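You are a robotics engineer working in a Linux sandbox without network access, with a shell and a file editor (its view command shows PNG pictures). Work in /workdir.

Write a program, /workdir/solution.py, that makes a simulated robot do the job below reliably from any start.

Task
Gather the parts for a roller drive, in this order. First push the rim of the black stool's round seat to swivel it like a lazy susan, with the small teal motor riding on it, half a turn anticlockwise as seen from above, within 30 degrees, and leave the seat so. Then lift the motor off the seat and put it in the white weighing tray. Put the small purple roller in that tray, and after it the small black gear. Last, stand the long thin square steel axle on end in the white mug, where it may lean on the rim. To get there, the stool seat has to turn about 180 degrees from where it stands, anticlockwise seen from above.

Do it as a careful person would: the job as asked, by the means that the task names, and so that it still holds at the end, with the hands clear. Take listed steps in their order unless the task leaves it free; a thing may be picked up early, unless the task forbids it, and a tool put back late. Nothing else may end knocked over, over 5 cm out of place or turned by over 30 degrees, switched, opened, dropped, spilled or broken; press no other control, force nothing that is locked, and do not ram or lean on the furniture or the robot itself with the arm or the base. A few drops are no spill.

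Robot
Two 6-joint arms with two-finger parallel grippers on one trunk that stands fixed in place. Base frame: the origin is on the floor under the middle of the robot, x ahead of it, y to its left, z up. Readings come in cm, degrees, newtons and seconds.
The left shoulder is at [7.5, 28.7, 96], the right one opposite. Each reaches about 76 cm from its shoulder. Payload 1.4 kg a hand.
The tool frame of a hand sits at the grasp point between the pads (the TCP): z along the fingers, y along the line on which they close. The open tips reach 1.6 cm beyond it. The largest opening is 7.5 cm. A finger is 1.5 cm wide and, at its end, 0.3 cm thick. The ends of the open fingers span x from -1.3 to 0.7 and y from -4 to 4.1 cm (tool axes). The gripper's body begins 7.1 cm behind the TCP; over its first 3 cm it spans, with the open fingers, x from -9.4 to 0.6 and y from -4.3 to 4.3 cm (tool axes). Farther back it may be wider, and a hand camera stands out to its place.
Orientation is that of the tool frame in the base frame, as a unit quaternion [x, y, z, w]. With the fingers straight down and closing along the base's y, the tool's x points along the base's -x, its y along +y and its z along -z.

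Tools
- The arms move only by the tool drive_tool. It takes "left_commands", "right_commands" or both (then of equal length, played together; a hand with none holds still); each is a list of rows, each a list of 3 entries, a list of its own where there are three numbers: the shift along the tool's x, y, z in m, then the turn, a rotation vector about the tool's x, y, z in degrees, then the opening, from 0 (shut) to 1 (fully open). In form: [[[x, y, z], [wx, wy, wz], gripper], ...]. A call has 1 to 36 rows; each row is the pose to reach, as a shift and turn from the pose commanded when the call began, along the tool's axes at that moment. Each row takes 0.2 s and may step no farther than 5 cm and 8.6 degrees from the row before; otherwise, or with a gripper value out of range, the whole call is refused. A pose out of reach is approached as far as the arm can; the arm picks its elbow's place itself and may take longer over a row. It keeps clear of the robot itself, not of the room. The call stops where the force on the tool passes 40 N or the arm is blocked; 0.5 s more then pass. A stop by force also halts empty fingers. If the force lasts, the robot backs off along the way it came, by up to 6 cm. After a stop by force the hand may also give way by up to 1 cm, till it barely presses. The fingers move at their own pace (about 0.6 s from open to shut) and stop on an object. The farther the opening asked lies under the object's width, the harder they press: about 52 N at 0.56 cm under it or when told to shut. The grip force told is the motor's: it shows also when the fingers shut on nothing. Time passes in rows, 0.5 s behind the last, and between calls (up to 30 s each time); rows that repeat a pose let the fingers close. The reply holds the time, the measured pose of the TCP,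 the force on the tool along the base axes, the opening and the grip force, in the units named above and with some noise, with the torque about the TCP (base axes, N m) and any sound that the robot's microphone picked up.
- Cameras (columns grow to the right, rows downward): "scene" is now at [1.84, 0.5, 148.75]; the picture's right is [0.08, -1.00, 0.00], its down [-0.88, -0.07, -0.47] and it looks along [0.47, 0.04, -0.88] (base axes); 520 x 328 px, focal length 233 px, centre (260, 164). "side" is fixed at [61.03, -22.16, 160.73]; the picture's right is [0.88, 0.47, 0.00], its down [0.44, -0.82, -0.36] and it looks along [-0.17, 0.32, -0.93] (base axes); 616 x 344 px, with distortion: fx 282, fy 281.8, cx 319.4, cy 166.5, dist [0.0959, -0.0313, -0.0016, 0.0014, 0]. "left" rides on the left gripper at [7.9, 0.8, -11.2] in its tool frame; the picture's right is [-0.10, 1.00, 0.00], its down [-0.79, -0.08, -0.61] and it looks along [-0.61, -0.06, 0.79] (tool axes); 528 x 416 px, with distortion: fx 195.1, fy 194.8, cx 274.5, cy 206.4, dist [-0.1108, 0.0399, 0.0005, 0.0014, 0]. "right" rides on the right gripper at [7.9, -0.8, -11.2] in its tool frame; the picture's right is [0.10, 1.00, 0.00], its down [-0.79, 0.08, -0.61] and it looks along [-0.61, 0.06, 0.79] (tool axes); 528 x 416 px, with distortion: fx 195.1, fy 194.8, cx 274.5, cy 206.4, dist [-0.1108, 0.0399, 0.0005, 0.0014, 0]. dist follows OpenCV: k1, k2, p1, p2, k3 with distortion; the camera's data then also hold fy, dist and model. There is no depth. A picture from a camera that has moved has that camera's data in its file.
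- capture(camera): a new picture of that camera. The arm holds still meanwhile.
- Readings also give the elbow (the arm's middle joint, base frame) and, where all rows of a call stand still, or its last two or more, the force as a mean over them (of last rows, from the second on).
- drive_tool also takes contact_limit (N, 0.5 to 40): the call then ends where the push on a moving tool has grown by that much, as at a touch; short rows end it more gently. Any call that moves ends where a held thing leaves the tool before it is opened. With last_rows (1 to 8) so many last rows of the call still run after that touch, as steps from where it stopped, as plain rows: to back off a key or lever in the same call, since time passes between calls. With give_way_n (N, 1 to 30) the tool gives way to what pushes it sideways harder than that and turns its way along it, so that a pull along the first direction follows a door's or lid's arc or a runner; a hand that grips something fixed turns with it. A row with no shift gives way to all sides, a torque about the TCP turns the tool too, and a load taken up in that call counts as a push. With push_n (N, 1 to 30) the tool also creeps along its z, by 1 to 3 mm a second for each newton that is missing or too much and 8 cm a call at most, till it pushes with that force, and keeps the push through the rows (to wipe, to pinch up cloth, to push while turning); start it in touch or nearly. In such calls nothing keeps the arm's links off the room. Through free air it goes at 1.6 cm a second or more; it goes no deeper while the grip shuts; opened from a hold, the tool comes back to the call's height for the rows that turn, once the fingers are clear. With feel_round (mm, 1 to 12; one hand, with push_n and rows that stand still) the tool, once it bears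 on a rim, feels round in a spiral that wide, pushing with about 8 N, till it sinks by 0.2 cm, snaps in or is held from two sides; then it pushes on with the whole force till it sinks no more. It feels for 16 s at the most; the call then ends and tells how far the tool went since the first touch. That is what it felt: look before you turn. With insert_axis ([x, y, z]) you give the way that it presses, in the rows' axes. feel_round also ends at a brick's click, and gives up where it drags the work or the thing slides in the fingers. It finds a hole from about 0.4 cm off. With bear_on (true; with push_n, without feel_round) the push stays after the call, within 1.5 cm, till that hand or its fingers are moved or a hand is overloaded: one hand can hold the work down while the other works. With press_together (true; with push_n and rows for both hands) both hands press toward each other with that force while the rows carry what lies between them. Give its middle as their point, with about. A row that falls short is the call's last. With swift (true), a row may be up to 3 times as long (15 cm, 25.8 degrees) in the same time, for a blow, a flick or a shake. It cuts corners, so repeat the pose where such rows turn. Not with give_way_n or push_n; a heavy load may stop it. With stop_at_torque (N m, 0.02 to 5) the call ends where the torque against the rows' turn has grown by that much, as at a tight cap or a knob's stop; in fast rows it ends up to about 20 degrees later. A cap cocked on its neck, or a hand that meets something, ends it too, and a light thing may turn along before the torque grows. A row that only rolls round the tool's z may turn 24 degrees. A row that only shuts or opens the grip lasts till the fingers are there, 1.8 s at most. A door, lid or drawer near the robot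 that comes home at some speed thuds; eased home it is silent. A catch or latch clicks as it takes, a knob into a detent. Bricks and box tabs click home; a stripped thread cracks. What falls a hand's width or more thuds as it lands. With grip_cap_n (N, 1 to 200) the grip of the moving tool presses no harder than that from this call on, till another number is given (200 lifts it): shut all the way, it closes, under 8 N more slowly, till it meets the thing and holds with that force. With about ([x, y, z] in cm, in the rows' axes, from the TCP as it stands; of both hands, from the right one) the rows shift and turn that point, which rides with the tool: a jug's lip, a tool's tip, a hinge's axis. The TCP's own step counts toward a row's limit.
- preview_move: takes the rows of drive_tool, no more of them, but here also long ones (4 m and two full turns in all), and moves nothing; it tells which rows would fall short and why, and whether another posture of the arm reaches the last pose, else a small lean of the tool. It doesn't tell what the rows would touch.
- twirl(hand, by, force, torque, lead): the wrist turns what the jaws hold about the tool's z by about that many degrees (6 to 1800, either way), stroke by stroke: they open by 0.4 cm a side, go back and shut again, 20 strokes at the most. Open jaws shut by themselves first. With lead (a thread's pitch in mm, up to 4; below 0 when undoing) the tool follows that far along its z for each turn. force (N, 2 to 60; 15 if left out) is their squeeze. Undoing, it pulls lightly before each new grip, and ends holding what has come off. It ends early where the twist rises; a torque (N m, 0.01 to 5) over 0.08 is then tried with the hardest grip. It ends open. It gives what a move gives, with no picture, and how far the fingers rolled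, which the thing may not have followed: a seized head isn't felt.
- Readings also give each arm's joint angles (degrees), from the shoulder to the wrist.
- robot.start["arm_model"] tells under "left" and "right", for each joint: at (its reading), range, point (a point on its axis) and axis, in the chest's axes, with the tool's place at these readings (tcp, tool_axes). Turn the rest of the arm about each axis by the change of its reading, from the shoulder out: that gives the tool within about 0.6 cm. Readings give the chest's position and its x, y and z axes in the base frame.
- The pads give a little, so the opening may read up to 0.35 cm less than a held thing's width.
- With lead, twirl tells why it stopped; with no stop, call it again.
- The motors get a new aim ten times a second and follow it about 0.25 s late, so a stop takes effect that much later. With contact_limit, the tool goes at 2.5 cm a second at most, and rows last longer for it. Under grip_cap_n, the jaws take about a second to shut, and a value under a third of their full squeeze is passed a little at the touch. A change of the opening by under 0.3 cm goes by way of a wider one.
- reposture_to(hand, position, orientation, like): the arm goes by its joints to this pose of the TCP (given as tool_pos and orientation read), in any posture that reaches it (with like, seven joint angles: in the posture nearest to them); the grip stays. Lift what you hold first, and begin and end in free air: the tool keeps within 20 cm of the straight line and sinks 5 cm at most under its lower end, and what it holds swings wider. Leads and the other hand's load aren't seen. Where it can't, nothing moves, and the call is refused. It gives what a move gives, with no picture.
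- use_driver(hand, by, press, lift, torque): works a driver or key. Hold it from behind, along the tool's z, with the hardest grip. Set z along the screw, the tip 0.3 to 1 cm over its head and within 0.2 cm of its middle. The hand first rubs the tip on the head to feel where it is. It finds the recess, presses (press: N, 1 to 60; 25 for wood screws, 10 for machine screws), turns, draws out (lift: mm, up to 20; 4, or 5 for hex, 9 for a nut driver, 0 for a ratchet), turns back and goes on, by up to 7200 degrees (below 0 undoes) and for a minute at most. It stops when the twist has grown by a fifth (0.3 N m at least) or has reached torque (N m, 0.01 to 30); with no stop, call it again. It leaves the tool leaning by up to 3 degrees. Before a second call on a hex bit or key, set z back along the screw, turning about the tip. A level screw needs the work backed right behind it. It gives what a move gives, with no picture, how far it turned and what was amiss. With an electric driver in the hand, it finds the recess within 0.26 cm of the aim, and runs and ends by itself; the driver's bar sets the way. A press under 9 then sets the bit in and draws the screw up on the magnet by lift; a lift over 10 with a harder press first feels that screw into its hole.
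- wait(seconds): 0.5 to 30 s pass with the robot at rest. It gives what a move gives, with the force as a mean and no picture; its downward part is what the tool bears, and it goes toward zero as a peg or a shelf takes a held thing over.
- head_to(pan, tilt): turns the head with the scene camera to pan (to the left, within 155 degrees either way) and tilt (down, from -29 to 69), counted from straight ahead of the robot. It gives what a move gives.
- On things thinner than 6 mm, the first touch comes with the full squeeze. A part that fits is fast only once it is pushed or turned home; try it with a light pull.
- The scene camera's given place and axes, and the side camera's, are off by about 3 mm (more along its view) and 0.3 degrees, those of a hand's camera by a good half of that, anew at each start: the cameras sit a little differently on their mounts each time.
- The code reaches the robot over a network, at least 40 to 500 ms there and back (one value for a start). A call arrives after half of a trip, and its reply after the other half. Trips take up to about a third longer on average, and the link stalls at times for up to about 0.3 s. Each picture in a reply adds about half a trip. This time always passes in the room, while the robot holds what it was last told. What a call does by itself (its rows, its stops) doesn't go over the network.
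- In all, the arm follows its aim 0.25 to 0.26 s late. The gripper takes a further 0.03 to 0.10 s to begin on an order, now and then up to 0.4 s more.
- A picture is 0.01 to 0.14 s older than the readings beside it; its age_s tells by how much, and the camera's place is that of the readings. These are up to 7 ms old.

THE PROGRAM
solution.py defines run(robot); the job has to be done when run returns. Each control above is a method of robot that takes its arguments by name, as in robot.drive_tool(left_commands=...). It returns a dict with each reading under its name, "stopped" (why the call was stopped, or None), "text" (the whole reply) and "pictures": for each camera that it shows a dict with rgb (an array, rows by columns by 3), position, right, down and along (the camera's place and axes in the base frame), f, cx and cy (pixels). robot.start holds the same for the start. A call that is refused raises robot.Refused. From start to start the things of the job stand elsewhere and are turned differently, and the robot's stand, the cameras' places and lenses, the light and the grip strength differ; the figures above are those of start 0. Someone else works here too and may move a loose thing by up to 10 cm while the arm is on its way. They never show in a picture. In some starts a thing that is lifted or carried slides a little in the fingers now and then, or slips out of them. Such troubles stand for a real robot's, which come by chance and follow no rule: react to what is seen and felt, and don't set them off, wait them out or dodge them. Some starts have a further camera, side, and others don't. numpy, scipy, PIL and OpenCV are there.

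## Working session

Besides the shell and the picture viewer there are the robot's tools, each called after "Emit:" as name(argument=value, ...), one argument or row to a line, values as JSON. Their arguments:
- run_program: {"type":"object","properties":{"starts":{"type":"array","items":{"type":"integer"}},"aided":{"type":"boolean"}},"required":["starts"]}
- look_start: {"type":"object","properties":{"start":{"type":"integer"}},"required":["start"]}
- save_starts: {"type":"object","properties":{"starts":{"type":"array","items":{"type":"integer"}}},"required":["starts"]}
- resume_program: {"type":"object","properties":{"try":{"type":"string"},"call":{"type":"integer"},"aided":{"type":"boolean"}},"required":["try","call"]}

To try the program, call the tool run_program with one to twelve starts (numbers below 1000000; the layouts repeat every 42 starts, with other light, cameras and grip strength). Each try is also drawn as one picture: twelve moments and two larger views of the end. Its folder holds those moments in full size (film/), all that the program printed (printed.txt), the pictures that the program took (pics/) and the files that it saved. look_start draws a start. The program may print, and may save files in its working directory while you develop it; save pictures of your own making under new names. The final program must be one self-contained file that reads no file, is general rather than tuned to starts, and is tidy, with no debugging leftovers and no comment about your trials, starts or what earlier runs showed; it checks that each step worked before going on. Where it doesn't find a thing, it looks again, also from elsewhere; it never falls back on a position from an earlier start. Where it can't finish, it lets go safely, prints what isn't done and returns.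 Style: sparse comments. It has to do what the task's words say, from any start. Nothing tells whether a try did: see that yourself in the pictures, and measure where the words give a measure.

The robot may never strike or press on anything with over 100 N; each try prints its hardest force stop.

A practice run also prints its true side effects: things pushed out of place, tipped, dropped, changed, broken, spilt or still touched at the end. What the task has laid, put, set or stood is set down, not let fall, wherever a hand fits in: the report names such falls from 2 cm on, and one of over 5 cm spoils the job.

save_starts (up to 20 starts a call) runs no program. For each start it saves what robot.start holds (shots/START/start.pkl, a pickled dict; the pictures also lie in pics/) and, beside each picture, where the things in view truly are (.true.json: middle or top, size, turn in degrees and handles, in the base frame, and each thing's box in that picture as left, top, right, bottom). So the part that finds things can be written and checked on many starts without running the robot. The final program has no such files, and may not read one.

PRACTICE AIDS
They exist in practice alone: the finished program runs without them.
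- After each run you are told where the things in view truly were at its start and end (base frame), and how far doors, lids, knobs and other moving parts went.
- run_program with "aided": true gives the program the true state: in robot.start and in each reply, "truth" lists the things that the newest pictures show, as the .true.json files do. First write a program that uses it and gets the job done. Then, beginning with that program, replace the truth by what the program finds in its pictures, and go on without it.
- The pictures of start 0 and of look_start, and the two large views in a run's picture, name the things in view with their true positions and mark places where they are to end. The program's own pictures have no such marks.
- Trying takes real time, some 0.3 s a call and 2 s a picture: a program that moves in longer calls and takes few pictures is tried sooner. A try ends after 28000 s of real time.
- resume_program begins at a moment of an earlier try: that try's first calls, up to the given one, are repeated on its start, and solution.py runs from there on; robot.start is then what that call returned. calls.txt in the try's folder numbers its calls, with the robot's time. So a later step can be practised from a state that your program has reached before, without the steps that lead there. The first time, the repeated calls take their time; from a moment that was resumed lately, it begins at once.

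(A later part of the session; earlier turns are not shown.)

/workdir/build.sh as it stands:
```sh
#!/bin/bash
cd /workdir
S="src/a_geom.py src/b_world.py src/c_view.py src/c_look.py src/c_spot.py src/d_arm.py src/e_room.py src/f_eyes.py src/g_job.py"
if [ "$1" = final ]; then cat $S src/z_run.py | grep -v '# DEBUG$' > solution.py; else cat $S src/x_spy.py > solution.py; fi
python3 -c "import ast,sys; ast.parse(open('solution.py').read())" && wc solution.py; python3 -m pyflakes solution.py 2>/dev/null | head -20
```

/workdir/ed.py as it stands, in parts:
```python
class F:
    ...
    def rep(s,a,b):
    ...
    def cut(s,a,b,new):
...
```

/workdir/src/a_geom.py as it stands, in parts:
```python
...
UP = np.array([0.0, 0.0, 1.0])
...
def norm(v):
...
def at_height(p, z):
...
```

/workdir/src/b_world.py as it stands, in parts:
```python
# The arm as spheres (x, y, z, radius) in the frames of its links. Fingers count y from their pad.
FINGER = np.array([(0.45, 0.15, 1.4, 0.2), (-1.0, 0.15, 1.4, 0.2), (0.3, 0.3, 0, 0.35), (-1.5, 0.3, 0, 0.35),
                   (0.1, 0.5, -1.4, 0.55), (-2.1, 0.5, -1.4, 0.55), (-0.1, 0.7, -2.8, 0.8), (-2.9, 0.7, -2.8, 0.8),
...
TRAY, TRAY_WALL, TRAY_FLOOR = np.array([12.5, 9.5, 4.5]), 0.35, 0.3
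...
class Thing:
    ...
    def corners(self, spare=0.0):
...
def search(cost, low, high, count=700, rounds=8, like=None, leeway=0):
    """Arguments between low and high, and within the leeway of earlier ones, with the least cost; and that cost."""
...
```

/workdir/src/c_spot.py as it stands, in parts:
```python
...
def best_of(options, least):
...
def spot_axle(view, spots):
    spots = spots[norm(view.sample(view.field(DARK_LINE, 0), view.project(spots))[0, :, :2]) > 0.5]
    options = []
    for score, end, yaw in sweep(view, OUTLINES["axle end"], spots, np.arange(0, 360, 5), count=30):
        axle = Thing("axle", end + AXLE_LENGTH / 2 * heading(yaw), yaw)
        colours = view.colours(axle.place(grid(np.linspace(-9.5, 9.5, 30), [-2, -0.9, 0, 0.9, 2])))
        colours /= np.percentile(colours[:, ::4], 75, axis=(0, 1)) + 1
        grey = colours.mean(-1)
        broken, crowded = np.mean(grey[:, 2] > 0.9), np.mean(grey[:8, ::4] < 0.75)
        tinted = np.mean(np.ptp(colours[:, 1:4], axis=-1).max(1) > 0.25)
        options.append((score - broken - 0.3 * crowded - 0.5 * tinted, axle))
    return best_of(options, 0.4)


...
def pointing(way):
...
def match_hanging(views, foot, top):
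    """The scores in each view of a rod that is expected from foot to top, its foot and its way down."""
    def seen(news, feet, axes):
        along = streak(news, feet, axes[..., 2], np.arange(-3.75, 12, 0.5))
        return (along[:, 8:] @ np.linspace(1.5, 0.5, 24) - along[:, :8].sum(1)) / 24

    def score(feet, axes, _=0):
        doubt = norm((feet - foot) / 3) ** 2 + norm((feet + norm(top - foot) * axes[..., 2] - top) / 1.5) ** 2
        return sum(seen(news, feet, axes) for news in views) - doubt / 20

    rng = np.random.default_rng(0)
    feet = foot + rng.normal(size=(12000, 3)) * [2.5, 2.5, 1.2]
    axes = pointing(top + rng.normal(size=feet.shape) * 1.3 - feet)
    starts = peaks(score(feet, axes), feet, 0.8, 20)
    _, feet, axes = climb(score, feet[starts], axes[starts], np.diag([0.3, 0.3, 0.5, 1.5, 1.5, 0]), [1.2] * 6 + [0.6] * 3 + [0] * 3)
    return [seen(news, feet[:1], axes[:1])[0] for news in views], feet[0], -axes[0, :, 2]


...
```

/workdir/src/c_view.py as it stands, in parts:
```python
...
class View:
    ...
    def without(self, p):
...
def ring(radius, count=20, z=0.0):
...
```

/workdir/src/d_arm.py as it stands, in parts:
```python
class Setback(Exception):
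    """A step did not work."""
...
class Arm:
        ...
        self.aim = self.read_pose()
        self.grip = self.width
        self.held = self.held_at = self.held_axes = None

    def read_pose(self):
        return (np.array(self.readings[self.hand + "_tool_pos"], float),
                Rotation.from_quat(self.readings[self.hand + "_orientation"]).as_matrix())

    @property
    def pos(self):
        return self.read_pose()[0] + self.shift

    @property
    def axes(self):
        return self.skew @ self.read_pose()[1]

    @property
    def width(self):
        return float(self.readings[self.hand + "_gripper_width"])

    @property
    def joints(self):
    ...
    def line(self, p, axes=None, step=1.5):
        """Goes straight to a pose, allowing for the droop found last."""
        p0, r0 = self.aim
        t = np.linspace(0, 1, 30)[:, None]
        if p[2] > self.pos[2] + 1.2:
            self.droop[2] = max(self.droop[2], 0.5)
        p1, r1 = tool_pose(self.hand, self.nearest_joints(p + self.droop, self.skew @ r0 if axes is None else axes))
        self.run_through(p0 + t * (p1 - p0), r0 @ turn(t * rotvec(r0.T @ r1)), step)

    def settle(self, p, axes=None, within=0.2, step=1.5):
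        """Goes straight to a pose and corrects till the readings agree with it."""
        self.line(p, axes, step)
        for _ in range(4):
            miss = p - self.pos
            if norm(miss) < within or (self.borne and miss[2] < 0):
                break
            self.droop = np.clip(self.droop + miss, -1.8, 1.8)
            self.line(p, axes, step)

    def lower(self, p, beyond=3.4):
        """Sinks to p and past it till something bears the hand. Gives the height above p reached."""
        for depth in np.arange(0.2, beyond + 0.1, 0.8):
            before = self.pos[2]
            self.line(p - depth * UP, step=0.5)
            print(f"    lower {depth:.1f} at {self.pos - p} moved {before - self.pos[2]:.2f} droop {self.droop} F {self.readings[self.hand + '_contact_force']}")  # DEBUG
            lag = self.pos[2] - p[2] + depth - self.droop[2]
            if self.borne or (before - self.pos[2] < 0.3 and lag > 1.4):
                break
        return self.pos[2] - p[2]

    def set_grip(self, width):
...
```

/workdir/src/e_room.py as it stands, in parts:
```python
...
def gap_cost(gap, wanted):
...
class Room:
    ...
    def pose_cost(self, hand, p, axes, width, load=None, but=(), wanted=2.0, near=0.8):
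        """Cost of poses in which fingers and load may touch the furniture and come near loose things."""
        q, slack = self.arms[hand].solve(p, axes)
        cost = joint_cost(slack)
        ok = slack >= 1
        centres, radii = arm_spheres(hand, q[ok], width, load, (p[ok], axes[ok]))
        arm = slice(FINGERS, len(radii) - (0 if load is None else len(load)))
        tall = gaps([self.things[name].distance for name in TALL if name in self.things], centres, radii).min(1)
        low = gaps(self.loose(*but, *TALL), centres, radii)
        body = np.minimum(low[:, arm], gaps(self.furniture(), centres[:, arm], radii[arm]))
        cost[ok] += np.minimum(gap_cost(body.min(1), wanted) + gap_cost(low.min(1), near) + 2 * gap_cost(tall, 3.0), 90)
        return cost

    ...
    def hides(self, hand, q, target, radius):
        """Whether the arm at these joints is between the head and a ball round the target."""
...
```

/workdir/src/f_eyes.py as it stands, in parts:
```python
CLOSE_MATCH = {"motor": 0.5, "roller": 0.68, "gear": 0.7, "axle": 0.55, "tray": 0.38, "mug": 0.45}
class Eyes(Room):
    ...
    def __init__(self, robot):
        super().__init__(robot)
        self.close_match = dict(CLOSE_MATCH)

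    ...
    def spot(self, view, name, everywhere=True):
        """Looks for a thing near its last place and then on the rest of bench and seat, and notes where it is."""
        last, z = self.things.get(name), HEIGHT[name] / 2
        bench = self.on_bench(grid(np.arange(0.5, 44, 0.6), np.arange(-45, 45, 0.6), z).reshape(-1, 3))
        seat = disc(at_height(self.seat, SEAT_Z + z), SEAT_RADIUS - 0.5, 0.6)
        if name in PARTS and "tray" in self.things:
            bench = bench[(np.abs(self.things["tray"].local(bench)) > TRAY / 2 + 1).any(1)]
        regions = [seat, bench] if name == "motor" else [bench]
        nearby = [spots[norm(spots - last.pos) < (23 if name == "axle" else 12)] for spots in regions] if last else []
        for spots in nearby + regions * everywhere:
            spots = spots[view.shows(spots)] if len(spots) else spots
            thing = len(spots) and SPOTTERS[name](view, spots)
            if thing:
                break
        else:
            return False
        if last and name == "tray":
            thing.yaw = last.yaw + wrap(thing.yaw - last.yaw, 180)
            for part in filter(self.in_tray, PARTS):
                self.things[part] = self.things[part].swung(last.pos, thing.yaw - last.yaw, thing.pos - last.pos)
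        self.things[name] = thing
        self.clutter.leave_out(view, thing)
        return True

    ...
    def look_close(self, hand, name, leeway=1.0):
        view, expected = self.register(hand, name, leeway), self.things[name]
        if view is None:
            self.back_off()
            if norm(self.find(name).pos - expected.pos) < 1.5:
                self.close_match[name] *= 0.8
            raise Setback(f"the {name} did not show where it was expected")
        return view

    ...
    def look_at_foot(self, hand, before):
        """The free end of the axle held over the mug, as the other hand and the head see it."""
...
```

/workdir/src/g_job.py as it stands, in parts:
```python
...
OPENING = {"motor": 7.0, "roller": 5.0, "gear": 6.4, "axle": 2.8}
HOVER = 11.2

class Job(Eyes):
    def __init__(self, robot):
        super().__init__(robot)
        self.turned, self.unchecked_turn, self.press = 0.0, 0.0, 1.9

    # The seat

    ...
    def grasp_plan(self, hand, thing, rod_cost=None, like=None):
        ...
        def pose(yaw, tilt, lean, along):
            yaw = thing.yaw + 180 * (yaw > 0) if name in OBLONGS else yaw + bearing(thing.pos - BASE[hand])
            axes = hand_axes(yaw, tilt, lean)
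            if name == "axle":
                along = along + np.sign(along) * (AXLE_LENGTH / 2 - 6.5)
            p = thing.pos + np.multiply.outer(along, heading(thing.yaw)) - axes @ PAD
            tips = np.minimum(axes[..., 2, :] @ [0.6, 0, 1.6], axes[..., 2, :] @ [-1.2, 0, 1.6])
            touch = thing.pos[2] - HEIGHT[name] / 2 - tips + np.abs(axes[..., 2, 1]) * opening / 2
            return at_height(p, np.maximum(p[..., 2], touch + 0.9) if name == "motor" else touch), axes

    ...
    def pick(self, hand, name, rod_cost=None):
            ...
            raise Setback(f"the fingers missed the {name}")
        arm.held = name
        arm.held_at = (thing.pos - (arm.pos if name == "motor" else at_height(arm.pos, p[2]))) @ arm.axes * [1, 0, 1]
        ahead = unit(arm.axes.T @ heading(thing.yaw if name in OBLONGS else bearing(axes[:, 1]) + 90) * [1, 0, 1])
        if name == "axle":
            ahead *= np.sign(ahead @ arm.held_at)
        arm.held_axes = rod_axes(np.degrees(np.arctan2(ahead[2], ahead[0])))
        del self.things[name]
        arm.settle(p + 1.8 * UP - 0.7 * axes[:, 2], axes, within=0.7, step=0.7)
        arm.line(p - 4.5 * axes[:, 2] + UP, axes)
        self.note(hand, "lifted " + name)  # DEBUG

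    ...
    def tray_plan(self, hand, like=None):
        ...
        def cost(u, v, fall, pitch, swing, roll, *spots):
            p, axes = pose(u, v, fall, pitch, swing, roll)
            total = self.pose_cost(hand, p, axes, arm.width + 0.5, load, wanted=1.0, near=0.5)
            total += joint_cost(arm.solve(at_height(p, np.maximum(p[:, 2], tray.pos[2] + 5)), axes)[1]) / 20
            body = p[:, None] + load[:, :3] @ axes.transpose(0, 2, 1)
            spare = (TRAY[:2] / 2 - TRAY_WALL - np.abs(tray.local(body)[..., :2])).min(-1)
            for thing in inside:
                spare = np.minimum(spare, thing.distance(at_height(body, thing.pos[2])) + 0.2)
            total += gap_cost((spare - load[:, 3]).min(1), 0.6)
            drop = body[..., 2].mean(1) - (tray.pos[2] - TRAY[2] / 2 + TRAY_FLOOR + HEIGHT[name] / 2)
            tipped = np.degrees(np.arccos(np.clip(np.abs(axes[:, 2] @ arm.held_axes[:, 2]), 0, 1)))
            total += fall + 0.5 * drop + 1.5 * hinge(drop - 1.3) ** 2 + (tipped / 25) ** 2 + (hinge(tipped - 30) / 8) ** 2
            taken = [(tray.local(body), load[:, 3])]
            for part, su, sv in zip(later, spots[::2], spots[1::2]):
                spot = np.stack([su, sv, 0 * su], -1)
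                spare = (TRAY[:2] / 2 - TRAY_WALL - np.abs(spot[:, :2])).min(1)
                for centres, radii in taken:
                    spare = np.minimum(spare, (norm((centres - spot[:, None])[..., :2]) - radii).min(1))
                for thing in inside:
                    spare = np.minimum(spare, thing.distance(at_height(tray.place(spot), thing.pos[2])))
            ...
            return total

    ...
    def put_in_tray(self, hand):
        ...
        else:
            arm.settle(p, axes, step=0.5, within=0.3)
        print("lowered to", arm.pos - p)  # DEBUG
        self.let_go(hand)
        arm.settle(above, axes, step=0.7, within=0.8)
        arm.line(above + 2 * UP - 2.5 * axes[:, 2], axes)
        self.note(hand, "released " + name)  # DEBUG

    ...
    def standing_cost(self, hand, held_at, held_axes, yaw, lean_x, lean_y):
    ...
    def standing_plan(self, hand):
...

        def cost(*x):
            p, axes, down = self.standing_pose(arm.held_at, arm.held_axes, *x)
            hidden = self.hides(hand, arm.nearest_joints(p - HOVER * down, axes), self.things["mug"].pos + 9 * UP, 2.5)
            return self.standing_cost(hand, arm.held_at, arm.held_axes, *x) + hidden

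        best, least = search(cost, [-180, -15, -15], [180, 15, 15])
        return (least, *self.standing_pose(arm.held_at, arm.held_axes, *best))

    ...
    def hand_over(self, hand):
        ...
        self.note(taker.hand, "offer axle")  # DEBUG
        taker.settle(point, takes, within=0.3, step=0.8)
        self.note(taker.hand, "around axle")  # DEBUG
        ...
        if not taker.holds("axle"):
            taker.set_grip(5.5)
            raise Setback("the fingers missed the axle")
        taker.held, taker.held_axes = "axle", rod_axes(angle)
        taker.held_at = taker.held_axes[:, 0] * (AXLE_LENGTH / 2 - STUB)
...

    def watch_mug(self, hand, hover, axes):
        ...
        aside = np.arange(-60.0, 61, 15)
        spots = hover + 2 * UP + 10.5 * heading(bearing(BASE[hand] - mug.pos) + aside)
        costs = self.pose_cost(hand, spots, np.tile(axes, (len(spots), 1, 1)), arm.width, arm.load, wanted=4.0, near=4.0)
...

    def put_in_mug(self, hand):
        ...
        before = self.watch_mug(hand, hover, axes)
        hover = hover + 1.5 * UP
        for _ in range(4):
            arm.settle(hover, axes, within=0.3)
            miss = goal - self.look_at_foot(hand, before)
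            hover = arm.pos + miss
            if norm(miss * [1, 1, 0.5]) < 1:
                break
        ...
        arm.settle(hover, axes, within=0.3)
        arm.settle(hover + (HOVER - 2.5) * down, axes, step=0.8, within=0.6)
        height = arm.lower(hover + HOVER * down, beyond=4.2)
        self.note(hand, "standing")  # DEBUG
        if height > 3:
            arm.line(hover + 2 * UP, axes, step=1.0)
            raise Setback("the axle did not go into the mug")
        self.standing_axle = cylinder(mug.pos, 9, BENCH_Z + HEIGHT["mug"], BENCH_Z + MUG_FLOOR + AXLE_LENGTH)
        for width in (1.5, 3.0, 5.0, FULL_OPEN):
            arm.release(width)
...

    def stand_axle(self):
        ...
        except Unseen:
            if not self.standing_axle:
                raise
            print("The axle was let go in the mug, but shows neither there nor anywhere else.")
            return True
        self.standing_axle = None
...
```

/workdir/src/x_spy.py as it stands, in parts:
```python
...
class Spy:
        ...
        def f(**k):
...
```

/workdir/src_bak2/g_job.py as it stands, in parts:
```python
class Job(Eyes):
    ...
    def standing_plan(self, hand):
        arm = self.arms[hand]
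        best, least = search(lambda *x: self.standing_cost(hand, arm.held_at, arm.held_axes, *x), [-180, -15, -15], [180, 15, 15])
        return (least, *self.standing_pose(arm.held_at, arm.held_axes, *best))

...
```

```bash
cd /workdir && cat > e4.py <<'EOF'
from ed import F
with F('c_spot.py') as f:
    f.rep('return best_of(options, 0.4)','return best_of(options, 0.43)')
    f.rep('axes[..., 2] - top) / 1.5) ** 2','axes[..., 2] - top) / [1.5, 1.5, 4]) ** 2')
    f.rep('''    axes = pointing(top + rng.normal(size=feet.shape) * 1.3 - feet)''','''    axes = pointing(top + rng.normal(size=feet.shape) * 1.3 - feet)''')
    f.rep('[2.5, 2.5, 1.2]','[2.5, 2.5, 1.8]')
with F('b_world.py') as f:
    f.cut('FINGER = np.array(','PALM =','''FINGER = np.array([(x, y, z, radius) for front, back, y, z, radius in [
    (0.45, -1.0, 0.15, 1.4, 0.2), (0.4, -1.25, 0.2, 0.7, 0.28), (0.3, -1.5, 0.3, 0, 0.35), (0.2, -1.8, 0.4, -0.7, 0.45),
    (0.1, -2.2, 0.5, -1.6, 0.57), (-0.1, -2.9, 0.7, -2.8, 0.8), (-0.3, -4.2, 0.9, -4.4, 1.0), (-0.6, -4.4, 1.3, -6.5, 1.4)]
    for x in (front, back)] + [(-8.0, 1.3, -6.8, 1.3)])
''')
with F('d_arm.py') as f:
    f.rep('self.droop[2] = max(self.droop[2], 0.5)','self.droop = 0.5 * UP')
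    f.rep('''if norm(miss) < within or (self.borne and miss[2] < 0):''','''if norm(miss) < within or (miss[2] < 0 and (self.borne or self.lag > 1.9)):''')
    f.rep('''            lag = self.pos[2] - p[2] + depth - self.droop[2]
            if self.borne or (before - self.pos[2] < 0.3 and lag > 1.4):''','''            if self.borne or (before - self.pos[2] < 0.3 and self.lag > 1.4):''')
    f.rep('''    @property
    def load(self):''','''    @property
    def lag(self):
        return self.read_pose()[0][2] - self.aim[0][2]

    @property
    def load(self):''')
with F('e_room.py') as f:
    f.rep('''            ok = slack >= 1
            sight =''','''            ok = slack >= 1
            if keep_off:
                total[ok] += 3 * self.hides(hand, q[ok], target, 4)
            sight =''')
with F('f_eyes.py') as f:
    f.rep('self.close_match = dict(CLOSE_MATCH)','self.close_match, self.false_axles = dict(CLOSE_MATCH), []')
    f.rep('''                self.close_match[name] *= 0.8
''','''                if name == "axle":
                    self.false_axles.append(expected.corners(0.5))
                else:
                    self.close_match[name] = max(0.85 * self.close_match[name], 0.6 * CLOSE_MATCH[name])
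''')
    f.rep('''        regions = [seat, bench] if''','''        for place in self.false_axles * (name == "axle"):
            view = view.without(place)
        regions = [seat, bench] if''')
with F('g_job.py') as f:
    f.cut('''
        def cost(*x):
            p, axes, down = self.standing_pose''','''        return (least, *self.standing_pose''','''        best, least = search(lambda *x: self.standing_cost(hand, arm.held_at, arm.held_axes, *x), [-180, -15, -15], [180, 15, 15])
''')
    f.rep('HOVER = 11.2','HOVER = 14.0')
    f.rep('''        hover = hover + 1.5 * UP
''','')
    f.rep('''            miss = goal - self.look_at_foot(hand, before)
            hover = arm.pos + miss
            if norm(miss * [1, 1, 0.5]) < 1:''','''            miss = goal - self.look_at_foot(hand, before)
            hover = at_height(arm.pos + miss, hover[2])
            if norm(miss[:2]) < 1:''')
    f.rep('''        arm.settle(hover + (HOVER - 2.5) * down, axes, step=0.8, within=0.6)
        height = arm.lower(hover + HOVER * down, beyond=4.2)
''','''        arm.line(hover + (HOVER - 3.5) * down, axes, step=0.8)
        height = arm.lower(hover + (HOVER - 2) * down, beyond=6.6)
''')
    f.rep('''        if height > 3:
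            arm.line(hover + 2 * UP, axes, step=1.0)''','''        if height > 3:
            arm.line(hover, axes, step=1.0)''')
    f.rep('spots = hover + 2 * UP + 10.5','spots = hover + UP + 10.5')
    f.rep('''        for width in (1.5, 3.0''','''        self.false_axles.append(mug.pos + np.vstack([ring(4, z=4), ring(8, z=16)]))
        for width in (1.5, 3.0''')
    f.rep('''            if not self.standing_axle:
                raise
''','''            if not self.standing_axle:
                self.false_axles.clear()
                raise
''')
    f.rep('''        taker.settle(point, takes, within=0.3, step=0.8)''','''        taker.settle(point + self.reach_past * takes[:, 2], takes, within=0.3, step=0.8)''')
    f.rep('''            taker.set_grip(5.5)
''','''            taker.set_grip(5.5)
            self.reach_past = min(self.reach_past + 1.5, 3.0)
''')
    f.rep('''self.press = 0.0, 0.0, 1.9
''','''self.press = 0.0, 0.0, 1.9
        self.wall_gap, self.reach_past = 0.6, 0.0
''')
    f.rep('wanted=1.0, near=0.5)','wanted=self.wall_gap + 0.5, near=self.wall_gap)')
    f.rep('total += gap_cost((spare - load[:, 3]).min(1), 0.6)','total += 2 * gap_cost((spare - load[:, 3]).min(1), self.wall_gap + 0.2)')
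    f.rep('''        print("lowered to", arm.pos - p)  # DEBUG
''','''        print("set at", arm.pos - p)  # DEBUG
        if arm.pos[2] - p[2] > max(TRAY[2] - TRAY_FLOOR - 1.2 - fall, 0.8):
            arm.line(above + 2 * UP, axes, step=0.7)
            self.wall_gap += 0.3
            raise Setback(f"the {arm.held} caught on the tray's rim")
''')
    f.rep('''        arm.settle(above, axes, step=0.7, within=0.8)
        arm.line(above + 2 * UP - 2.5 * axes[:, 2], axes)''','''        arm.line(at_height(arm.pos, above[2] + 1), axes, step=0.7)
        arm.line(above + 2.5 * UP - 2.5 * axes[:, 2], axes)''')
    f.rep('''        arm.settle(p + 1.8 * UP - 0.7 * axes[:, 2], axes, within=0.7, step=0.7)''','''        arm.line(p + 2 * UP - 0.7 * axes[:, 2], axes, step=0.7)''')
EOF
python3 e4.py && ./build.sh
```

```text
 1854 11028 90747 solution.py
```

Emit:
run_program(
  starts=[45,47,54,64,69,77,79,44,67,76,81,65],
  aided=true,
)

```text
start 45: the program ran to its end; ended at 481 s after 253 calls; force stops 0; side effects: none; picture: runs/013_start45/film.png
truly, at the start (base frame, cm): stool seat middle [45.0, 0.0, 46.3], turned to 0.0 degrees (shut 0.0, open 360.0); spare motor middle [48.1, -2.3, 51.1], turned -140.0 degrees; weighing tray middle [75.4, 5.4, 76.2], turned 83.0 degrees; roller middle [53.7, -7.9, 75.0], turned -71.0 degrees; small spur gear middle [51.7, 0.4, 74.6], turned 129.0 degrees; square axle middle [67.1, -20.0, 74.3], turned 0.0 degrees; mug middle [61.8, 16.1, 78.7], turned 179.0 degrees; lid middle [57.0, 35.0, 95.0], turned -90.0 degrees
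truly, at the end (base frame, cm): stool seat middle [45.0, 0.0, 46.3], turned to 179.3 degrees (shut 0.0, open 360.0); spare motor middle [74.4, 6.5, 75.9], turned 79.0 degrees; weighing tray middle [74.5, 5.6, 76.2], turned 81.0 degrees; roller middle [71.9, 3.8, 75.5], turned -19.0 degrees; small spur gear middle [76.0, 1.9, 74.9], turned 123.0 degrees; square axle middle [60.8, 15.1, 83.4], turned 173.0 degrees; mug middle [61.8, 16.1, 78.7], turned 179.0 degrees; lid middle [57.0, 35.0, 95.0], turned -90.0 degrees; hood flap middle [59.8, -65.2, 113.0], turned to 0.0 degrees (shut 0.0, open -75.0); water bottle middle [57.0, 35.0, 84.6], turned -90.0 degrees
truly, parts that move: stool seat turns from 0 (shut) to 360 (open) degrees: 0 at the start, 0 to 179.3 on the way, 179.3 at the end; hood flap turns from 0 (shut) to -75 (open) degrees: 0 at the start, 0 to 0 on the way, 0 at the end; omni wheel turns from 0 (shut) to 360 (open) degrees: 0 at the start, 0 to 0 on the way, 0 at the end; rear clamp turns from -40 (shut) to 0 (open) degrees: 0 at the start, 0 to 0 on the way, 0 at the end; omni wheel turns from 0 (shut) to 360 (open) degrees: 0 at the start, 0 to 0 on the way, 0 at the end; power strip switch turns from -9 (shut) to 9 (open) degrees: -9 at the start, -9 to -9 on the way, -9 at the end; omni wheel turns from 0 (shut) to 360 (open) degrees: 0 at the start, 0 to 0 on the way, 0 at the end; surface cleaner trigger turns from 0 (shut) to 20 (open) degrees: -0 at the start, -0 to -0 on the way, -0 at the end
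Done.

start 47: the program ran to its end; ended at 469 s after 257 calls; force stops 0; side effects: none; picture: runs/013_start47/film.png
truly, at the start (base frame, cm): stool seat middle [50.0, 5.0, 46.3], turned to -0.0 degrees (shut 0.0, open 360.0); spare motor middle [57.0, 6.5, 51.1], turned 18.0 degrees; weighing tray middle [79.1, 19.4, 76.2], turned -110.0 degrees; roller middle [64.5, 7.9, 75.0], turned 173.0 degrees; small spur gear middle [56.4, 11.4, 74.6], turned -4.0 degrees; square axle middle [72.1, -15.0, 74.3], turned 0.0 degrees; mug middle [62.1, 21.1, 78.7], turned 177.0 degrees; lid middle [62.0, 40.0, 95.0], turned -90.0 degrees
truly, at the end (base frame, cm): stool seat middle [50.0, 5.0, 46.3], turned to 180.5 degrees (shut 0.0, open 360.0); spare motor middle [80.4, 20.5, 75.9], turned -128.0 degrees; weighing tray middle [79.1, 19.7, 76.2], turned -111.0 degrees; roller middle [78.8, 16.3, 75.3], turned -161.0 degrees; small spur gear middle [75.9, 18.0, 74.9], turned -8.0 degrees; square axle middle [64.9, 21.1, 84.8], turned -66.0 degrees; mug middle [62.1, 21.1, 78.7], turned 177.0 degrees; lid middle [62.0, 40.0, 95.0], turned -90.0 degrees
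truly, parts that move: stool seat turns from 0 (shut) to 360 (open) degrees: -0 at the start, -1.1 to 189.8 on the way, 180.5 at the end; lift stick turns from -24 (shut) to 24 (open) degrees: -0 at the start, -0 to -0 on the way, 0 at the end; hood flap turns from 0 (shut) to -75 (open) degrees: 0 at the start, 0 to 0 on the way, 0 at the end; omni wheel turns from 0 (shut) to 360 (open) degrees: 0 at the start, 0 to 0 on the way, 0 at the end; rear clamp turns from -40 (shut) to 0 (open) degrees: 0 at the start, 0 to 0 on the way, 0 at the end; tank valve turns from 0 (shut) to 10 (open) degrees: 0 at the start, 0 to 0 on the way, 0 at the end; drive stick turns from -24 (shut) to 24 (open) degrees: 0 at the start, 0 to 0 on the way, 0 at the end; power strip switch turns from -9 (shut) to 9 (open) degrees: -9 at the start, -9 to -9 on the way, -9 at the end
Setback: the axle cannot be brought over the mug
Done.

start 54: the program ran to its end; ended at 311 s after 155 calls; force stops 0; side effects: mug tipped; mug was pushed out of place; picture: runs/013_start54/film.png
truly, at the start (base frame, cm): stool seat middle [50.0, -5.0, 46.3], turned to -0.0 degrees (shut 0.0, open 360.0); spare motor middle [53.2, 2.5, 51.1], turned -19.0 degrees; weighing tray middle [77.9, 7.5, 76.2], turned 139.0 degrees; roller middle [59.1, -13.8, 75.0], turned 69.0 degrees; small spur gear middle [60.0, -6.6, 74.6], turned -95.0 degrees; square axle middle [72.1, -25.0, 74.3], turned 0.0 degrees; mug middle [59.8, 16.3, 78.7], turned -24.0 degrees; lid middle [62.0, 30.0, 95.0], turned -90.0 degrees
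truly, at the end (base frame, cm): stool seat middle [50.0, -5.0, 46.3], turned to 179.3 degrees (shut 0.0, open 360.0); spare motor middle [76.6, 7.4, 75.9], turned -94.0 degrees; weighing tray middle [77.9, 7.5, 76.2], turned 139.0 degrees; roller middle [59.1, -13.8, 75.0], turned 69.0 degrees; small spur gear middle [60.0, -6.6, 74.6], turned -95.0 degrees; square axle middle [72.1, -25.0, 74.3], turned 0.0 degrees; mug middle [65.6, 20.4, 77.1], turned 47.0 degrees; lid middle [62.9, 32.0, 95.0], turned -102.0 degrees; water bottle middle [62.9, 32.0, 84.6], turned -102.0 degrees
truly, parts that move: stool seat turns from 0 (shut) to 360 (open) degrees: -0 at the start, -0.8 to 179.3 on the way, 179.3 at the end; hood flap turns from 0 (shut) to -75 (open) degrees: 0 at the start, 0 to 0 on the way, 0 at the end; omni wheel turns from 0 (shut) to 360 (open) degrees: 0 at the start, 0 to 0 on the way, 0 at the end; rear clamp turns from -40 (shut) to 0 (open) degrees: 0 at the start, 0 to 0 on the way, 0 at the end; surface cleaner trigger turns from 0 (shut) to 20 (open) degrees: -0 at the start, -0 to -0 on the way, -0 at the end; lift stick turns from -24 (shut) to 24 (open) degrees: -0 at the start, -0 to -0 on the way, -0 at the end; claw button slides from 0 (shut) to 2 (open) mm: -0 at the start, -0 to -0 on the way, -0 at the end; controller power button slides from 0 (shut) to 2 (open) mm: -0 at the start, -0 to -0 on the way, -0 at the end
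Setback: the fingers missed the roller
Setback: the roller did not show where it was expected
Setback: the roller did not show where it was expected
Setback: the roller did not show where it was expected
Setback: the roller did not show where it was expected
Setback: the roller did not show where it was expected
Setback: the fingers missed the roller
Setback: the roller did not show where it was expected
Not done: put the roller in the tray; put the gear in the tray; stand the axle in the mug

start 64: the program ran to its end; ended at 558 s after 300 calls; force stops 0; side effects: none; picture: runs/013_start64/film.png
truly, at the start (base frame, cm): stool seat middle [50.0, 5.0, 46.3], turned to -0.0 degrees (shut 0.0, open 360.0); spare motor middle [56.5, 3.3, 51.1], turned 123.0 degrees; weighing tray middle [78.2, 8.7, 76.2], turned -13.0 degrees; roller middle [66.2, 2.7, 75.0], turned 86.0 degrees; small spur gear middle [58.3, 9.7, 74.6], turned -128.0 degrees; square axle middle [72.1, -15.0, 74.3], turned 0.0 degrees; mug middle [67.7, 20.5, 78.7], turned 179.0 degrees; lid middle [62.0, 40.0, 95.0], turned -90.0 degrees
truly, at the end (base frame, cm): stool seat middle [50.0, 5.0, 46.3], turned to 183.7 degrees (shut 0.0, open 360.0); spare motor middle [79.4, 8.4, 75.9], turned -113.0 degrees; weighing tray middle [80.5, 9.1, 76.2], turned -13.0 degrees; roller middle [85.3, 9.4, 75.6], turned 19.0 degrees; small spur gear middle [80.1, 12.4, 76.3], turned 167.0 degrees; square axle middle [69.9, 23.6, 83.2], turned 144.0 degrees; mug middle [70.1, 21.4, 78.7], turned -175.0 degrees; lid middle [62.0, 40.0, 95.0], turned -90.0 degrees; water bottle middle [62.0, 40.0, 84.6], turned -90.0 degrees
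truly, parts that move: stool seat turns from 0 (shut) to 360 (open) degrees: -0 at the start, -0.1 to 183.7 on the way, 183.7 at the end; hood flap turns from 0 (shut) to -75 (open) degrees: 0 at the start, 0 to 0 on the way, 0 at the end; omni wheel turns from 0 (shut) to 360 (open) degrees: 0 at the start, 0 to 0 on the way, 0 at the end; rear clamp turns from -40 (shut) to 0 (open) degrees: 0 at the start, 0 to 0 on the way, 0 at the end; tank valve turns from 0 (shut) to 10 (open) degrees: 0 at the start, 0 to 0 on the way, 0 at the end; lift stick turns from -24 (shut) to 24 (open) degrees: -0 at the start, -0.1 to -0 on the way, -0.1 at the end; power strip switch turns from -9 (shut) to 9 (open) degrees: -9 at the start, -9 to -9 on the way, -9 at the end; drive stick turns from -24 (shut) to 24 (open) degrees: 0 at the start, 0 to 0 on the way, -0 at the end
Setback: the gear caught on the tray's rim
Setback: the gear caught on the tray's rim
Setback: the gear caught on the tray's rim
Setback: the gear caught on the tray's rim
Setback: the gear caught on the tray's rim
Setback: the gear caught on the tray's rim
Done.

start 69: the program ran to its end; ended at 358 s after 168 calls; force stops 1, the hardest at 40 N; side effects: water bottle tipped; water bottle was pushed out of place; water bottle/cap was dropped, not set down; picture: runs/013_start69/film.png
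truly, at the start (base frame, cm): stool seat middle [50.0, 0.0, 46.3], turned to 0.0 degrees (shut 0.0, open 360.0); spare motor middle [53.9, -0.1, 51.1], turned -30.0 degrees; weighing tray middle [76.5, 5.9, 76.2], turned 160.0 degrees; roller middle [61.0, -0.2, 75.0], turned -66.0 degrees; small spur gear middle [57.1, 20.4, 74.6], turned -152.0 degrees; square axle middle [72.1, -20.0, 74.3], turned 0.0 degrees; mug middle [61.5, 11.2, 78.7], turned 175.0 degrees; lid middle [62.0, 35.0, 95.0], turned -90.0 degrees; water bottle middle [62.0, 35.0, 84.6], turned -90.0 degrees
truly, at the end (base frame, cm): stool seat middle [50.0, 0.0, 46.3], turned to 182.7 degrees (shut 0.0, open 360.0); spare motor middle [76.9, 5.6, 75.9], turned 79.0 degrees; weighing tray middle [76.4, 5.7, 76.2], turned 161.0 degrees; roller middle [71.8, 5.1, 75.6], turned 174.0 degrees; small spur gear middle [62.8, 17.3, 74.6], turned -135.0 degrees; square axle middle [72.1, -20.0, 74.3], turned 0.0 degrees; mug middle [61.8, 11.4, 78.7], turned 176.0 degrees
truly, parts that move: stool seat turns from 0 (shut) to 360 (open) degrees: 0 at the start, -0.1 to 182.7 on the way, 182.7 at the end; lift stick turns from -24 (shut) to 24 (open) degrees: -0 at the start, -0 to -0 on the way, -0 at the end; claw button slides from 0 (shut) to 2 (open) mm: -0 at the start, -0 to -0 on the way, -0 at the end; controller power button slides from 0 (shut) to 2 (open) mm: -0 at the start, -0 to -0 on the way, -0 at the end; conveyor button slides from 0 (shut) to 2 (open) mm: -0 at the start, -0 to -0 on the way, -0 at the end; drive stick turns from -24 (shut) to 24 (open) degrees: 0 at the start, 0 to 0 on the way, 0 at the end; power strip switch turns from -9 (shut) to 9 (open) degrees: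 -9 at the start, -9 to -9 on the way, -9 at the end; surface cleaner trigger turns from 0 (shut) to 20 (open) degrees: -0 at the start, -0 to -0 on the way, -0 at the end
Setback: the gear did not show where it was expected
Setback: the gear did not show where it was expected
Setback: the gear did not show where it was expected
Setback: the gear did not show where it was expected
Setback: stopped in row 23 (left hand): the force on the tool passed its limit at 40 N (the readings are from after the stop); the commanded pose is now the measured one
Setback: the gear did not show where it was expected
Setback: the gear did not show where it was expected
Setback: the gear did not show where it was expected
Not done: put the gear in the tray; stand the axle in the mug

start 77: the program ran to its end; ended at 476 s after 233 calls; force stops 0; side effects: gear is still touched; picture: runs/013_start77/film.png
truly, at the start (base frame, cm): stool seat middle [45.0, 5.0, 46.3], turned to -0.0 degrees (shut 0.0, open 360.0); spare motor middle [45.0, 4.5, 51.1], turned 22.0 degrees; weighing tray middle [79.9, 14.6, 76.2], turned -79.0 degrees; roller middle [54.8, -11.3, 75.0], turned -161.0 degrees; small spur gear middle [55.9, 10.8, 74.6], turned 77.0 degrees; square axle middle [67.1, -15.0, 74.3], turned 0.0 degrees; mug middle [61.9, 21.0, 78.7], turned 146.0 degrees; lid middle [57.0, 40.0, 95.0], turned -90.0 degrees; water bottle middle [57.0, 40.0, 84.6], turned -90.0 degrees
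truly, at the end (base frame, cm): stool seat middle [45.0, 5.0, 46.3], turned to 175.9 degrees (shut 0.0, open 360.0); spare motor middle [82.0, 15.1, 75.9], turned -77.0 degrees; weighing tray middle [82.0, 14.0, 76.2], turned -80.0 degrees; roller middle [80.3, 11.0, 75.6], turned 4.0 degrees; small spur gear middle [79.0, 11.8, 82.9], turned -70.0 degrees; square axle middle [67.1, -15.0, 74.3], turned 0.0 degrees; mug middle [61.9, 21.0, 78.7], turned 146.0 degrees; computer mouse middle [93.9, 17.5, 75.9], turned -28.0 degrees; conveyor button middle [78.9, -8.4, 78.4], slid to -0.0 (shut 0.0, open 0.2); claw button middle [74.9, -9.1, 78.4], slid to -0.0 (shut 0.0, open 0.2); drive stick middle [81.8, -9.7, 79.7], turned to 0.0 degrees (shut -24.0, open 24.0); controller power button middle [77.1, -9.8, 78.4], slid to -0.0 (shut 0.0, open 0.2); game controller middle [76.7, -7.8, 75.9], turned -170.0 degrees; lift stick middle [72.6, -11.3, 79.7], turned to -0.0 degrees (shut -24.0, open 24.0); sponge middle [69.0, 35.0, 75.6]; outlet tester middle [105.0, 28.7, 75.3], turned -90.0 degrees
truly, parts that move: stool seat turns from 0 (shut) to 360 (open) degrees: -0 at the start, -0 to 175.9 on the way, 175.9 at the end; hood flap turns from 0 (shut) to -75 (open) degrees: 0 at the start, 0 to 0 on the way, 0 at the end; rear clamp turns from -40 (shut) to 0 (open) degrees: 0 at the start, 0 to 0 on the way, 0 at the end; omni wheel turns from 0 (shut) to 360 (open) degrees: 0 at the start, 0 to 0 on the way, 0 at the end; tank valve turns from 0 (shut) to 10 (open) degrees: 0 at the start, 0 to 0 on the way, 0 at the end; omni wheel turns from 0 (shut) to 360 (open) degrees: 0 at the start, 0 to 0 on the way, 0 at the end; lift stick turns from -24 (shut) to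 24 (open) degrees: -0 at the start, -0 to -0 on the way, -0 at the end; claw button slides from 0 (shut) to 2 (open) mm: -0 at the start, -0 to -0 on the way, -0 at the end
Setback: the roller did not show where it was expected
Setback: the gear caught on the tray's rim
Setback: the gear caught on the tray's rim
Setback: the gear caught on the tray's rim
Setback: the gear caught on the tray's rim
Setback: the gear caught on the tray's rim
Setback: the gear caught on the tray's rim
Setback: the gear caught on the tray's rim
Setback: the gear caught on the tray's rim
Traceback (most recent call last):

start 79: the program ran to its end; ended at 469 s after 253 calls; force stops 0; side effects: none; picture: runs/013_start79/film.png
truly, at the start (base frame, cm): stool seat middle [50.0, 5.0, 46.3], turned to -0.0 degrees (shut 0.0, open 360.0); spare motor middle [54.3, 14.8, 51.1], turned -152.0 degrees; weighing tray middle [77.7, 16.4, 76.2], turned 91.0 degrees; roller middle [56.9, 2.4, 75.0], turned 158.0 degrees; small spur gear middle [62.7, 8.4, 74.6], turned 117.0 degrees; square axle middle [72.1, -15.0, 74.3], turned 0.0 degrees; mug middle [60.9, 22.0, 78.7], turned -167.0 degrees
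truly, at the end (base frame, cm): stool seat middle [50.0, 5.0, 46.3], turned to 177.7 degrees (shut 0.0, open 360.0); spare motor middle [78.0, 13.8, 75.9], turned 93.0 degrees; weighing tray middle [77.6, 16.5, 76.2], turned 91.0 degrees; roller middle [74.9, 19.2, 75.6], turned -116.0 degrees; small spur gear middle [79.2, 19.1, 74.9], turned 151.0 degrees; square axle middle [60.2, 23.8, 83.0], turned 154.0 degrees; mug middle [60.9, 22.0, 78.7], turned -167.0 degrees; lid middle [62.0, 40.0, 95.0], turned -90.0 degrees; hood flap middle [64.8, -60.2, 113.0], turned to 0.0 degrees (shut 0.0, open -75.0)
truly, parts that move: stool seat turns from 0 (shut) to 360 (open) degrees: -0 at the start, -0.1 to 177.7 on the way, 177.7 at the end; surface cleaner trigger turns from 0 (shut) to 20 (open) degrees: -0 at the start, -0 to -0 on the way, -0 at the end; lift stick turns from -24 (shut) to 24 (open) degrees: -0 at the start, -0.1 to -0 on the way, -0.1 at the end; claw button slides from 0 (shut) to 2 (open) mm: -0 at the start, -0 to -0 on the way, -0 at the end; controller power button slides from 0 (shut) to 2 (open) mm: -0 at the start, -0 to -0 on the way, -0 at the end; power strip switch turns from -9 (shut) to 9 (open) degrees: -9 at the start, -9 to -9 on the way, -9 at the end; conveyor button slides from 0 (shut) to 2 (open) mm: -0 at the start, -0 to -0 on the way, -0 at the end; drive stick turns from -24 (shut) to 24 (open) degrees: 0 at the start, 0 to 0 on the way, 0 at the end
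Setback: the roller did not show where it was expected
Done.

start 44: the program ran to its end; ended at 444 s after 213 calls; force stops 0; side effects: none; picture: runs/013_start44/film.png
truly, at the start (base frame, cm): stool seat middle [50.0, 5.0, 46.3], turned to 0.0 degrees (shut 0.0, open 360.0); spare motor middle [59.4, -2.6, 51.1], turned 179.0 degrees; weighing tray middle [71.4, 9.2, 76.2], turned -94.0 degrees; roller middle [61.0, -5.8, 75.0], turned -8.0 degrees; small spur gear middle [55.9, 22.4, 74.6], turned -81.0 degrees; square axle middle [72.1, -15.0, 74.3], turned 0.0 degrees; mug middle [77.3, 21.4, 78.7], turned 0.0 degrees
truly, at the end (base frame, cm): stool seat middle [50.0, 5.0, 46.3], turned to 179.1 degrees (shut 0.0, open 360.0); spare motor middle [72.0, 11.6, 75.9], turned 88.0 degrees; weighing tray middle [71.8, 8.9, 76.2], turned -92.0 degrees; roller middle [70.4, 5.2, 75.3], turned 6.0 degrees; small spur gear middle [74.7, 7.1, 76.3], turned -82.0 degrees; square axle middle [73.6, 23.5, 83.0], turned 142.0 degrees; mug middle [77.3, 21.4, 78.7], turned 0.0 degrees; lid middle [62.0, 40.0, 95.0], turned -90.0 degrees
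truly, parts that move: stool seat turns from 0 (shut) to 360 (open) degrees: 0 at the start, -0.1 to 179.1 on the way, 179.1 at the end; lift stick turns from -24 (shut) to 24 (open) degrees: -0 at the start, -0 to 0.6 on the way, 0.6 at the end; drive stick turns from -24 (shut) to 24 (open) degrees: 0 at the start, 0 to 0 on the way, 0 at the end; power strip switch turns from -9 (shut) to 9 (open) degrees: -9 at the start, -9 to -9 on the way, -9 at the end; claw button slides from 0 (shut) to 2 (open) mm: -0 at the start, -0 to -0 on the way, -0 at the end; controller power button slides from 0 (shut) to 2 (open) mm: -0 at the start, -0 to -0 on the way, -0 at the end; conveyor button slides from 0 (shut) to 2 (open) mm: -0 at the start, -0 to -0 on the way, -0 at the end; omni wheel turns from 0 (shut) to 360 (open) degrees: 0 at the start, 0 to 0 on the way, 0 at the end
Done.

start 67: the program ran to its end; ended at 504 s after 243 calls; force stops 0; side effects: none; picture: runs/013_start67/film.png
truly, at the start (base frame, cm): stool seat middle [45.0, 0.0, 46.3], turned to -0.0 degrees (shut 0.0, open 360.0); spare motor middle [43.2, 8.3, 51.1], turned -34.0 degrees; weighing tray middle [67.9, 1.6, 76.2], turned -176.0 degrees; roller middle [55.4, 0.1, 75.0], turned 32.0 degrees; small spur gear middle [52.2, 12.6, 74.6], turned 12.0 degrees; square axle middle [67.1, -20.0, 74.3], turned 0.0 degrees; mug middle [78.5, 15.5, 78.7], turned 6.0 degrees; lid middle [57.0, 35.0, 95.0], turned -90.0 degrees; water bottle middle [57.0, 35.0, 84.6], turned -90.0 degrees
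truly, at the end (base frame, cm): stool seat middle [45.0, 0.0, 46.3], turned to 174.6 degrees (shut 0.0, open 360.0); spare motor middle [66.1, 2.1, 75.9], turned 97.0 degrees; weighing tray middle [67.9, 1.6, 76.2], turned -176.0 degrees; roller middle [72.2, 0.6, 75.3], turned 68.0 degrees; small spur gear middle [71.5, 3.8, 74.9], turned -63.0 degrees; square axle middle [77.2, 14.9, 84.8], turned 156.0 degrees; mug middle [78.5, 15.5, 78.7], turned 6.0 degrees; lid middle [57.0, 35.0, 95.0], turned -90.0 degrees; hood flap middle [59.8, -65.2, 113.0], turned to 0.0 degrees (shut 0.0, open -75.0); water bottle middle [57.0, 35.0, 84.6], turned -90.0 degrees
truly, parts that move: stool seat turns from 0 (shut) to 360 (open) degrees: -0 at the start, -0.2 to 174.6 on the way, 174.6 at the end; hood flap turns from 0 (shut) to -75 (open) degrees: 0 at the start, 0 to 0 on the way, 0 at the end; surface cleaner trigger turns from 0 (shut) to 20 (open) degrees: -0 at the start, -0 to -0 on the way, -0 at the end; lift stick turns from -24 (shut) to 24 (open) degrees: -0 at the start, -0 to -0 on the way, -0 at the end; power strip switch turns from -9 (shut) to 9 (open) degrees: -9 at the start, -9 to -9 on the way, -9 at the end; claw button slides from 0 (shut) to 2 (open) mm: -0 at the start, -0 to -0 on the way, -0 at the end; controller power button slides from 0 (shut) to 2 (open) mm: -0 at the start, -0 to -0 on the way, -0 at the end; conveyor button slides from 0 (shut) to 2 (open) mm: -0 at the start, -0 to -0 on the way, -0 at the end
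Done.

start 76: the program ran to its end; ended at 523 s after 234 calls; force stops 0; side effects: none; picture: runs/013_start76/film.png
truly, at the start (base frame, cm): stool seat middle [38.9, -31.8, 46.3], turned to -0.0 degrees (shut 0.0, open 360.0); spare motor middle [37.4, -33.7, 51.1], turned -50.0 degrees; weighing tray middle [71.3, -45.7, 76.2], turned 77.0 degrees; roller middle [48.0, -39.7, 75.0], turned -159.0 degrees; small spur gear middle [52.5, -35.1, 74.6], turned 163.0 degrees; square axle middle [40.4, -61.6, 74.3], turned -45.0 degrees; mug middle [60.4, -28.3, 78.7], turned 145.0 degrees
truly, at the end (base frame, cm): stool seat middle [38.9, -31.8, 46.3], turned to 173.6 degrees (shut 0.0, open 360.0); spare motor middle [71.2, -48.4, 75.9], turned 78.0 degrees; weighing tray middle [70.7, -44.8, 76.2], turned 76.0 degrees; roller middle [73.5, -44.7, 75.6], turned 79.0 degrees; small spur gear middle [70.9, -42.2, 74.9], turned 105.0 degrees; square axle middle [63.0, -26.8, 83.0], turned -113.0 degrees; mug middle [60.4, -28.3, 78.7], turned 145.0 degrees; lift stick middle [48.3, -61.5, 79.7], turned to -0.1 degrees (shut -24.0, open 24.0); power strip switch middle [35.5, -72.9, 77.7], turned to -9.0 degrees (shut -9.0, open 9.0)
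truly, parts that move: stool seat turns from 0 (shut) to 360 (open) degrees: -0 at the start, -3 to 173.6 on the way, 173.6 at the end; lift stick turns from -24 (shut) to 24 (open) degrees: -0 at the start, -0.1 to -0 on the way, -0.1 at the end; power strip switch turns from -9 (shut) to 9 (open) degrees: -9 at the start, -9 to -9 on the way, -9 at the end; conveyor button slides from 0 (shut) to 2 (open) mm: -0 at the start, -0 to -0 on the way, -0 at the end; drive stick turns from -24 (shut) to 24 (open) degrees: 0 at the start, 0 to 0 on the way, -0 at the end; surface cleaner trigger turns from 0 (shut) to 20 (open) degrees: -0 at the start, -0 to -0 on the way, -0 at the end; omni wheel turns from 0 (shut) to 360 (open) degrees: 0 at the start, 0 to 0 on the way, 0 at the end
Done.

start 81: the program ran to its end; ended at 464 s after 229 calls; force stops 0; side effects: none; picture: runs/013_start81/film.png
truly, at the start (base frame, cm): stool seat middle [46.0, -24.7, 46.3], turned to 0.0 degrees (shut 0.0, open 360.0); spare motor middle [54.6, -26.4, 51.1], turned 152.0 degrees; weighing tray middle [77.6, -34.8, 76.2], turned 122.0 degrees; roller middle [56.8, -37.0, 75.0], turned -176.0 degrees; small spur gear middle [53.2, -27.2, 74.6], turned 168.0 degrees; square axle middle [47.4, -54.5, 74.3], turned -45.0 degrees; mug middle [68.2, -19.7, 78.7], turned 44.0 degrees; lift stick middle [53.9, -55.8, 79.7], turned to -0.0 degrees (shut -24.0, open 24.0); power strip switch middle [42.6, -65.9, 77.7], turned to -9.0 degrees (shut -9.0, open 9.0); game controller middle [59.4, -56.2, 75.9], turned 145.0 degrees
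truly, at the end (base frame, cm): stool seat middle [46.0, -24.8, 46.3], turned to 181.0 degrees (shut 0.0, open 360.0); spare motor middle [78.7, -37.2, 75.9], turned -64.0 degrees; weighing tray middle [77.5, -35.0, 76.2], turned 124.0 degrees; roller middle [79.0, -31.7, 75.3], turned -99.0 degrees; small spur gear middle [76.0, -33.4, 74.9], turned 111.0 degrees; square axle middle [64.2, -21.9, 83.1], turned 29.0 degrees; mug middle [68.2, -19.7, 78.7], turned 44.0 degrees; hood flap middle [10.4, -81.3, 113.0], turned to 0.0 degrees (shut 0.0, open -75.0); power strip switch middle [42.6, -65.9, 77.7], turned to -9.0 degrees (shut -9.0, open 9.0); lift stick middle [55.8, -52.3, 79.7], turned to -0.1 degrees (shut -24.0, open 24.0); rear clamp middle [9.9, -86.5, 89.0], turned to 0.0 degrees (shut -40.0, open 0.0)
truly, parts that move: stool seat turns from 0 (shut) to 360 (open) degrees: 0 at the start, -0.1 to 181.1 on the way, 181 at the end; lift stick turns from -24 (shut) to 24 (open) degrees: -0 at the start, -0.1 to -0 on the way, -0.1 at the end; power strip switch turns from -9 (shut) to 9 (open) degrees: -9 at the start, -9 to -9 on the way, -9 at the end; hood flap turns from 0 (shut) to -75 (open) degrees: 0 at the start, 0 to 0 on the way, 0 at the end; rear clamp turns from -40 (shut) to 0 (open) degrees: 0 at the start, 0 to 0 on the way, 0 at the end; drive stick turns from -24 (shut) to 24 (open) degrees: 0 at the start, 0 to 0.1 on the way, 0.1 at the end; surface cleaner trigger turns from 0 (shut) to 20 (open) degrees: -0 at the start, -0 to -0 on the way, -0 at the end; conveyor button slides from 0 (shut) to 2 (open) mm: -0 at the start, -0 to -0 on the way, -0 at the end
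Done.

start 65: the program ran to its end; ended at 483 s after 241 calls; force stops 0; side effects: none; picture: runs/013_start65/film.png
truly, at the start (base frame, cm): stool seat middle [50.0, -5.0, 46.3], turned to -0.0 degrees (shut 0.0, open 360.0); spare motor middle [54.2, -15.1, 51.1], turned 72.0 degrees; weighing tray middle [75.2, 0.5, 76.2], turned -19.0 degrees; roller middle [56.7, -8.9, 75.0], turned 165.0 degrees; small spur gear middle [58.3, 14.2, 74.6], turned 86.0 degrees; square axle middle [72.1, -25.0, 74.3], turned 0.0 degrees; mug middle [71.8, 15.0, 78.7], turned 0.0 degrees; lid middle [62.0, 30.0, 95.0], turned -90.0 degrees
truly, at the end (base frame, cm): stool seat middle [50.0, -5.0, 46.3], turned to 177.7 degrees (shut 0.0, open 360.0); spare motor middle [73.8, -0.6, 75.9], turned -113.0 degrees; weighing tray middle [75.2, 0.7, 76.2], turned -19.0 degrees; roller middle [72.1, 4.1, 75.6], turned 135.0 degrees; small spur gear middle [76.5, 2.9, 74.9], turned 86.0 degrees; square axle middle [72.8, 14.9, 83.0], turned -1.0 degrees; mug middle [71.8, 15.0, 78.7], turned 0.0 degrees; lid middle [62.0, 30.0, 95.0], turned -90.0 degrees
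truly, parts that move: stool seat turns from 0 (shut) to 360 (open) degrees: -0 at the start, -0 to 177.7 on the way, 177.7 at the end; hood flap turns from 0 (shut) to -75 (open) degrees: 0 at the start, 0 to 0 on the way, 0 at the end; surface cleaner trigger turns from 0 (shut) to 20 (open) degrees: -0 at the start, -0 to -0 on the way, -0 at the end; lift stick turns from -24 (shut) to 24 (open) degrees: -0 at the start, -0 to 0.1 on the way, 0 at the end; claw button slides from 0 (shut) to 2 (open) mm: -0 at the start, -0 to -0 on the way, -0 at the end; controller power button slides from 0 (shut) to 2 (open) mm: -0 at the start, -0 to -0 on the way, -0 at the end; conveyor button slides from 0 (shut) to 2 (open) mm: -0 at the start, -0 to -0 on the way, -0 at the end; power strip switch turns from -9 (shut) to 9 (open) degrees: -9 at the start, -9 to -9 on the way, -9 at the end
Done.
```

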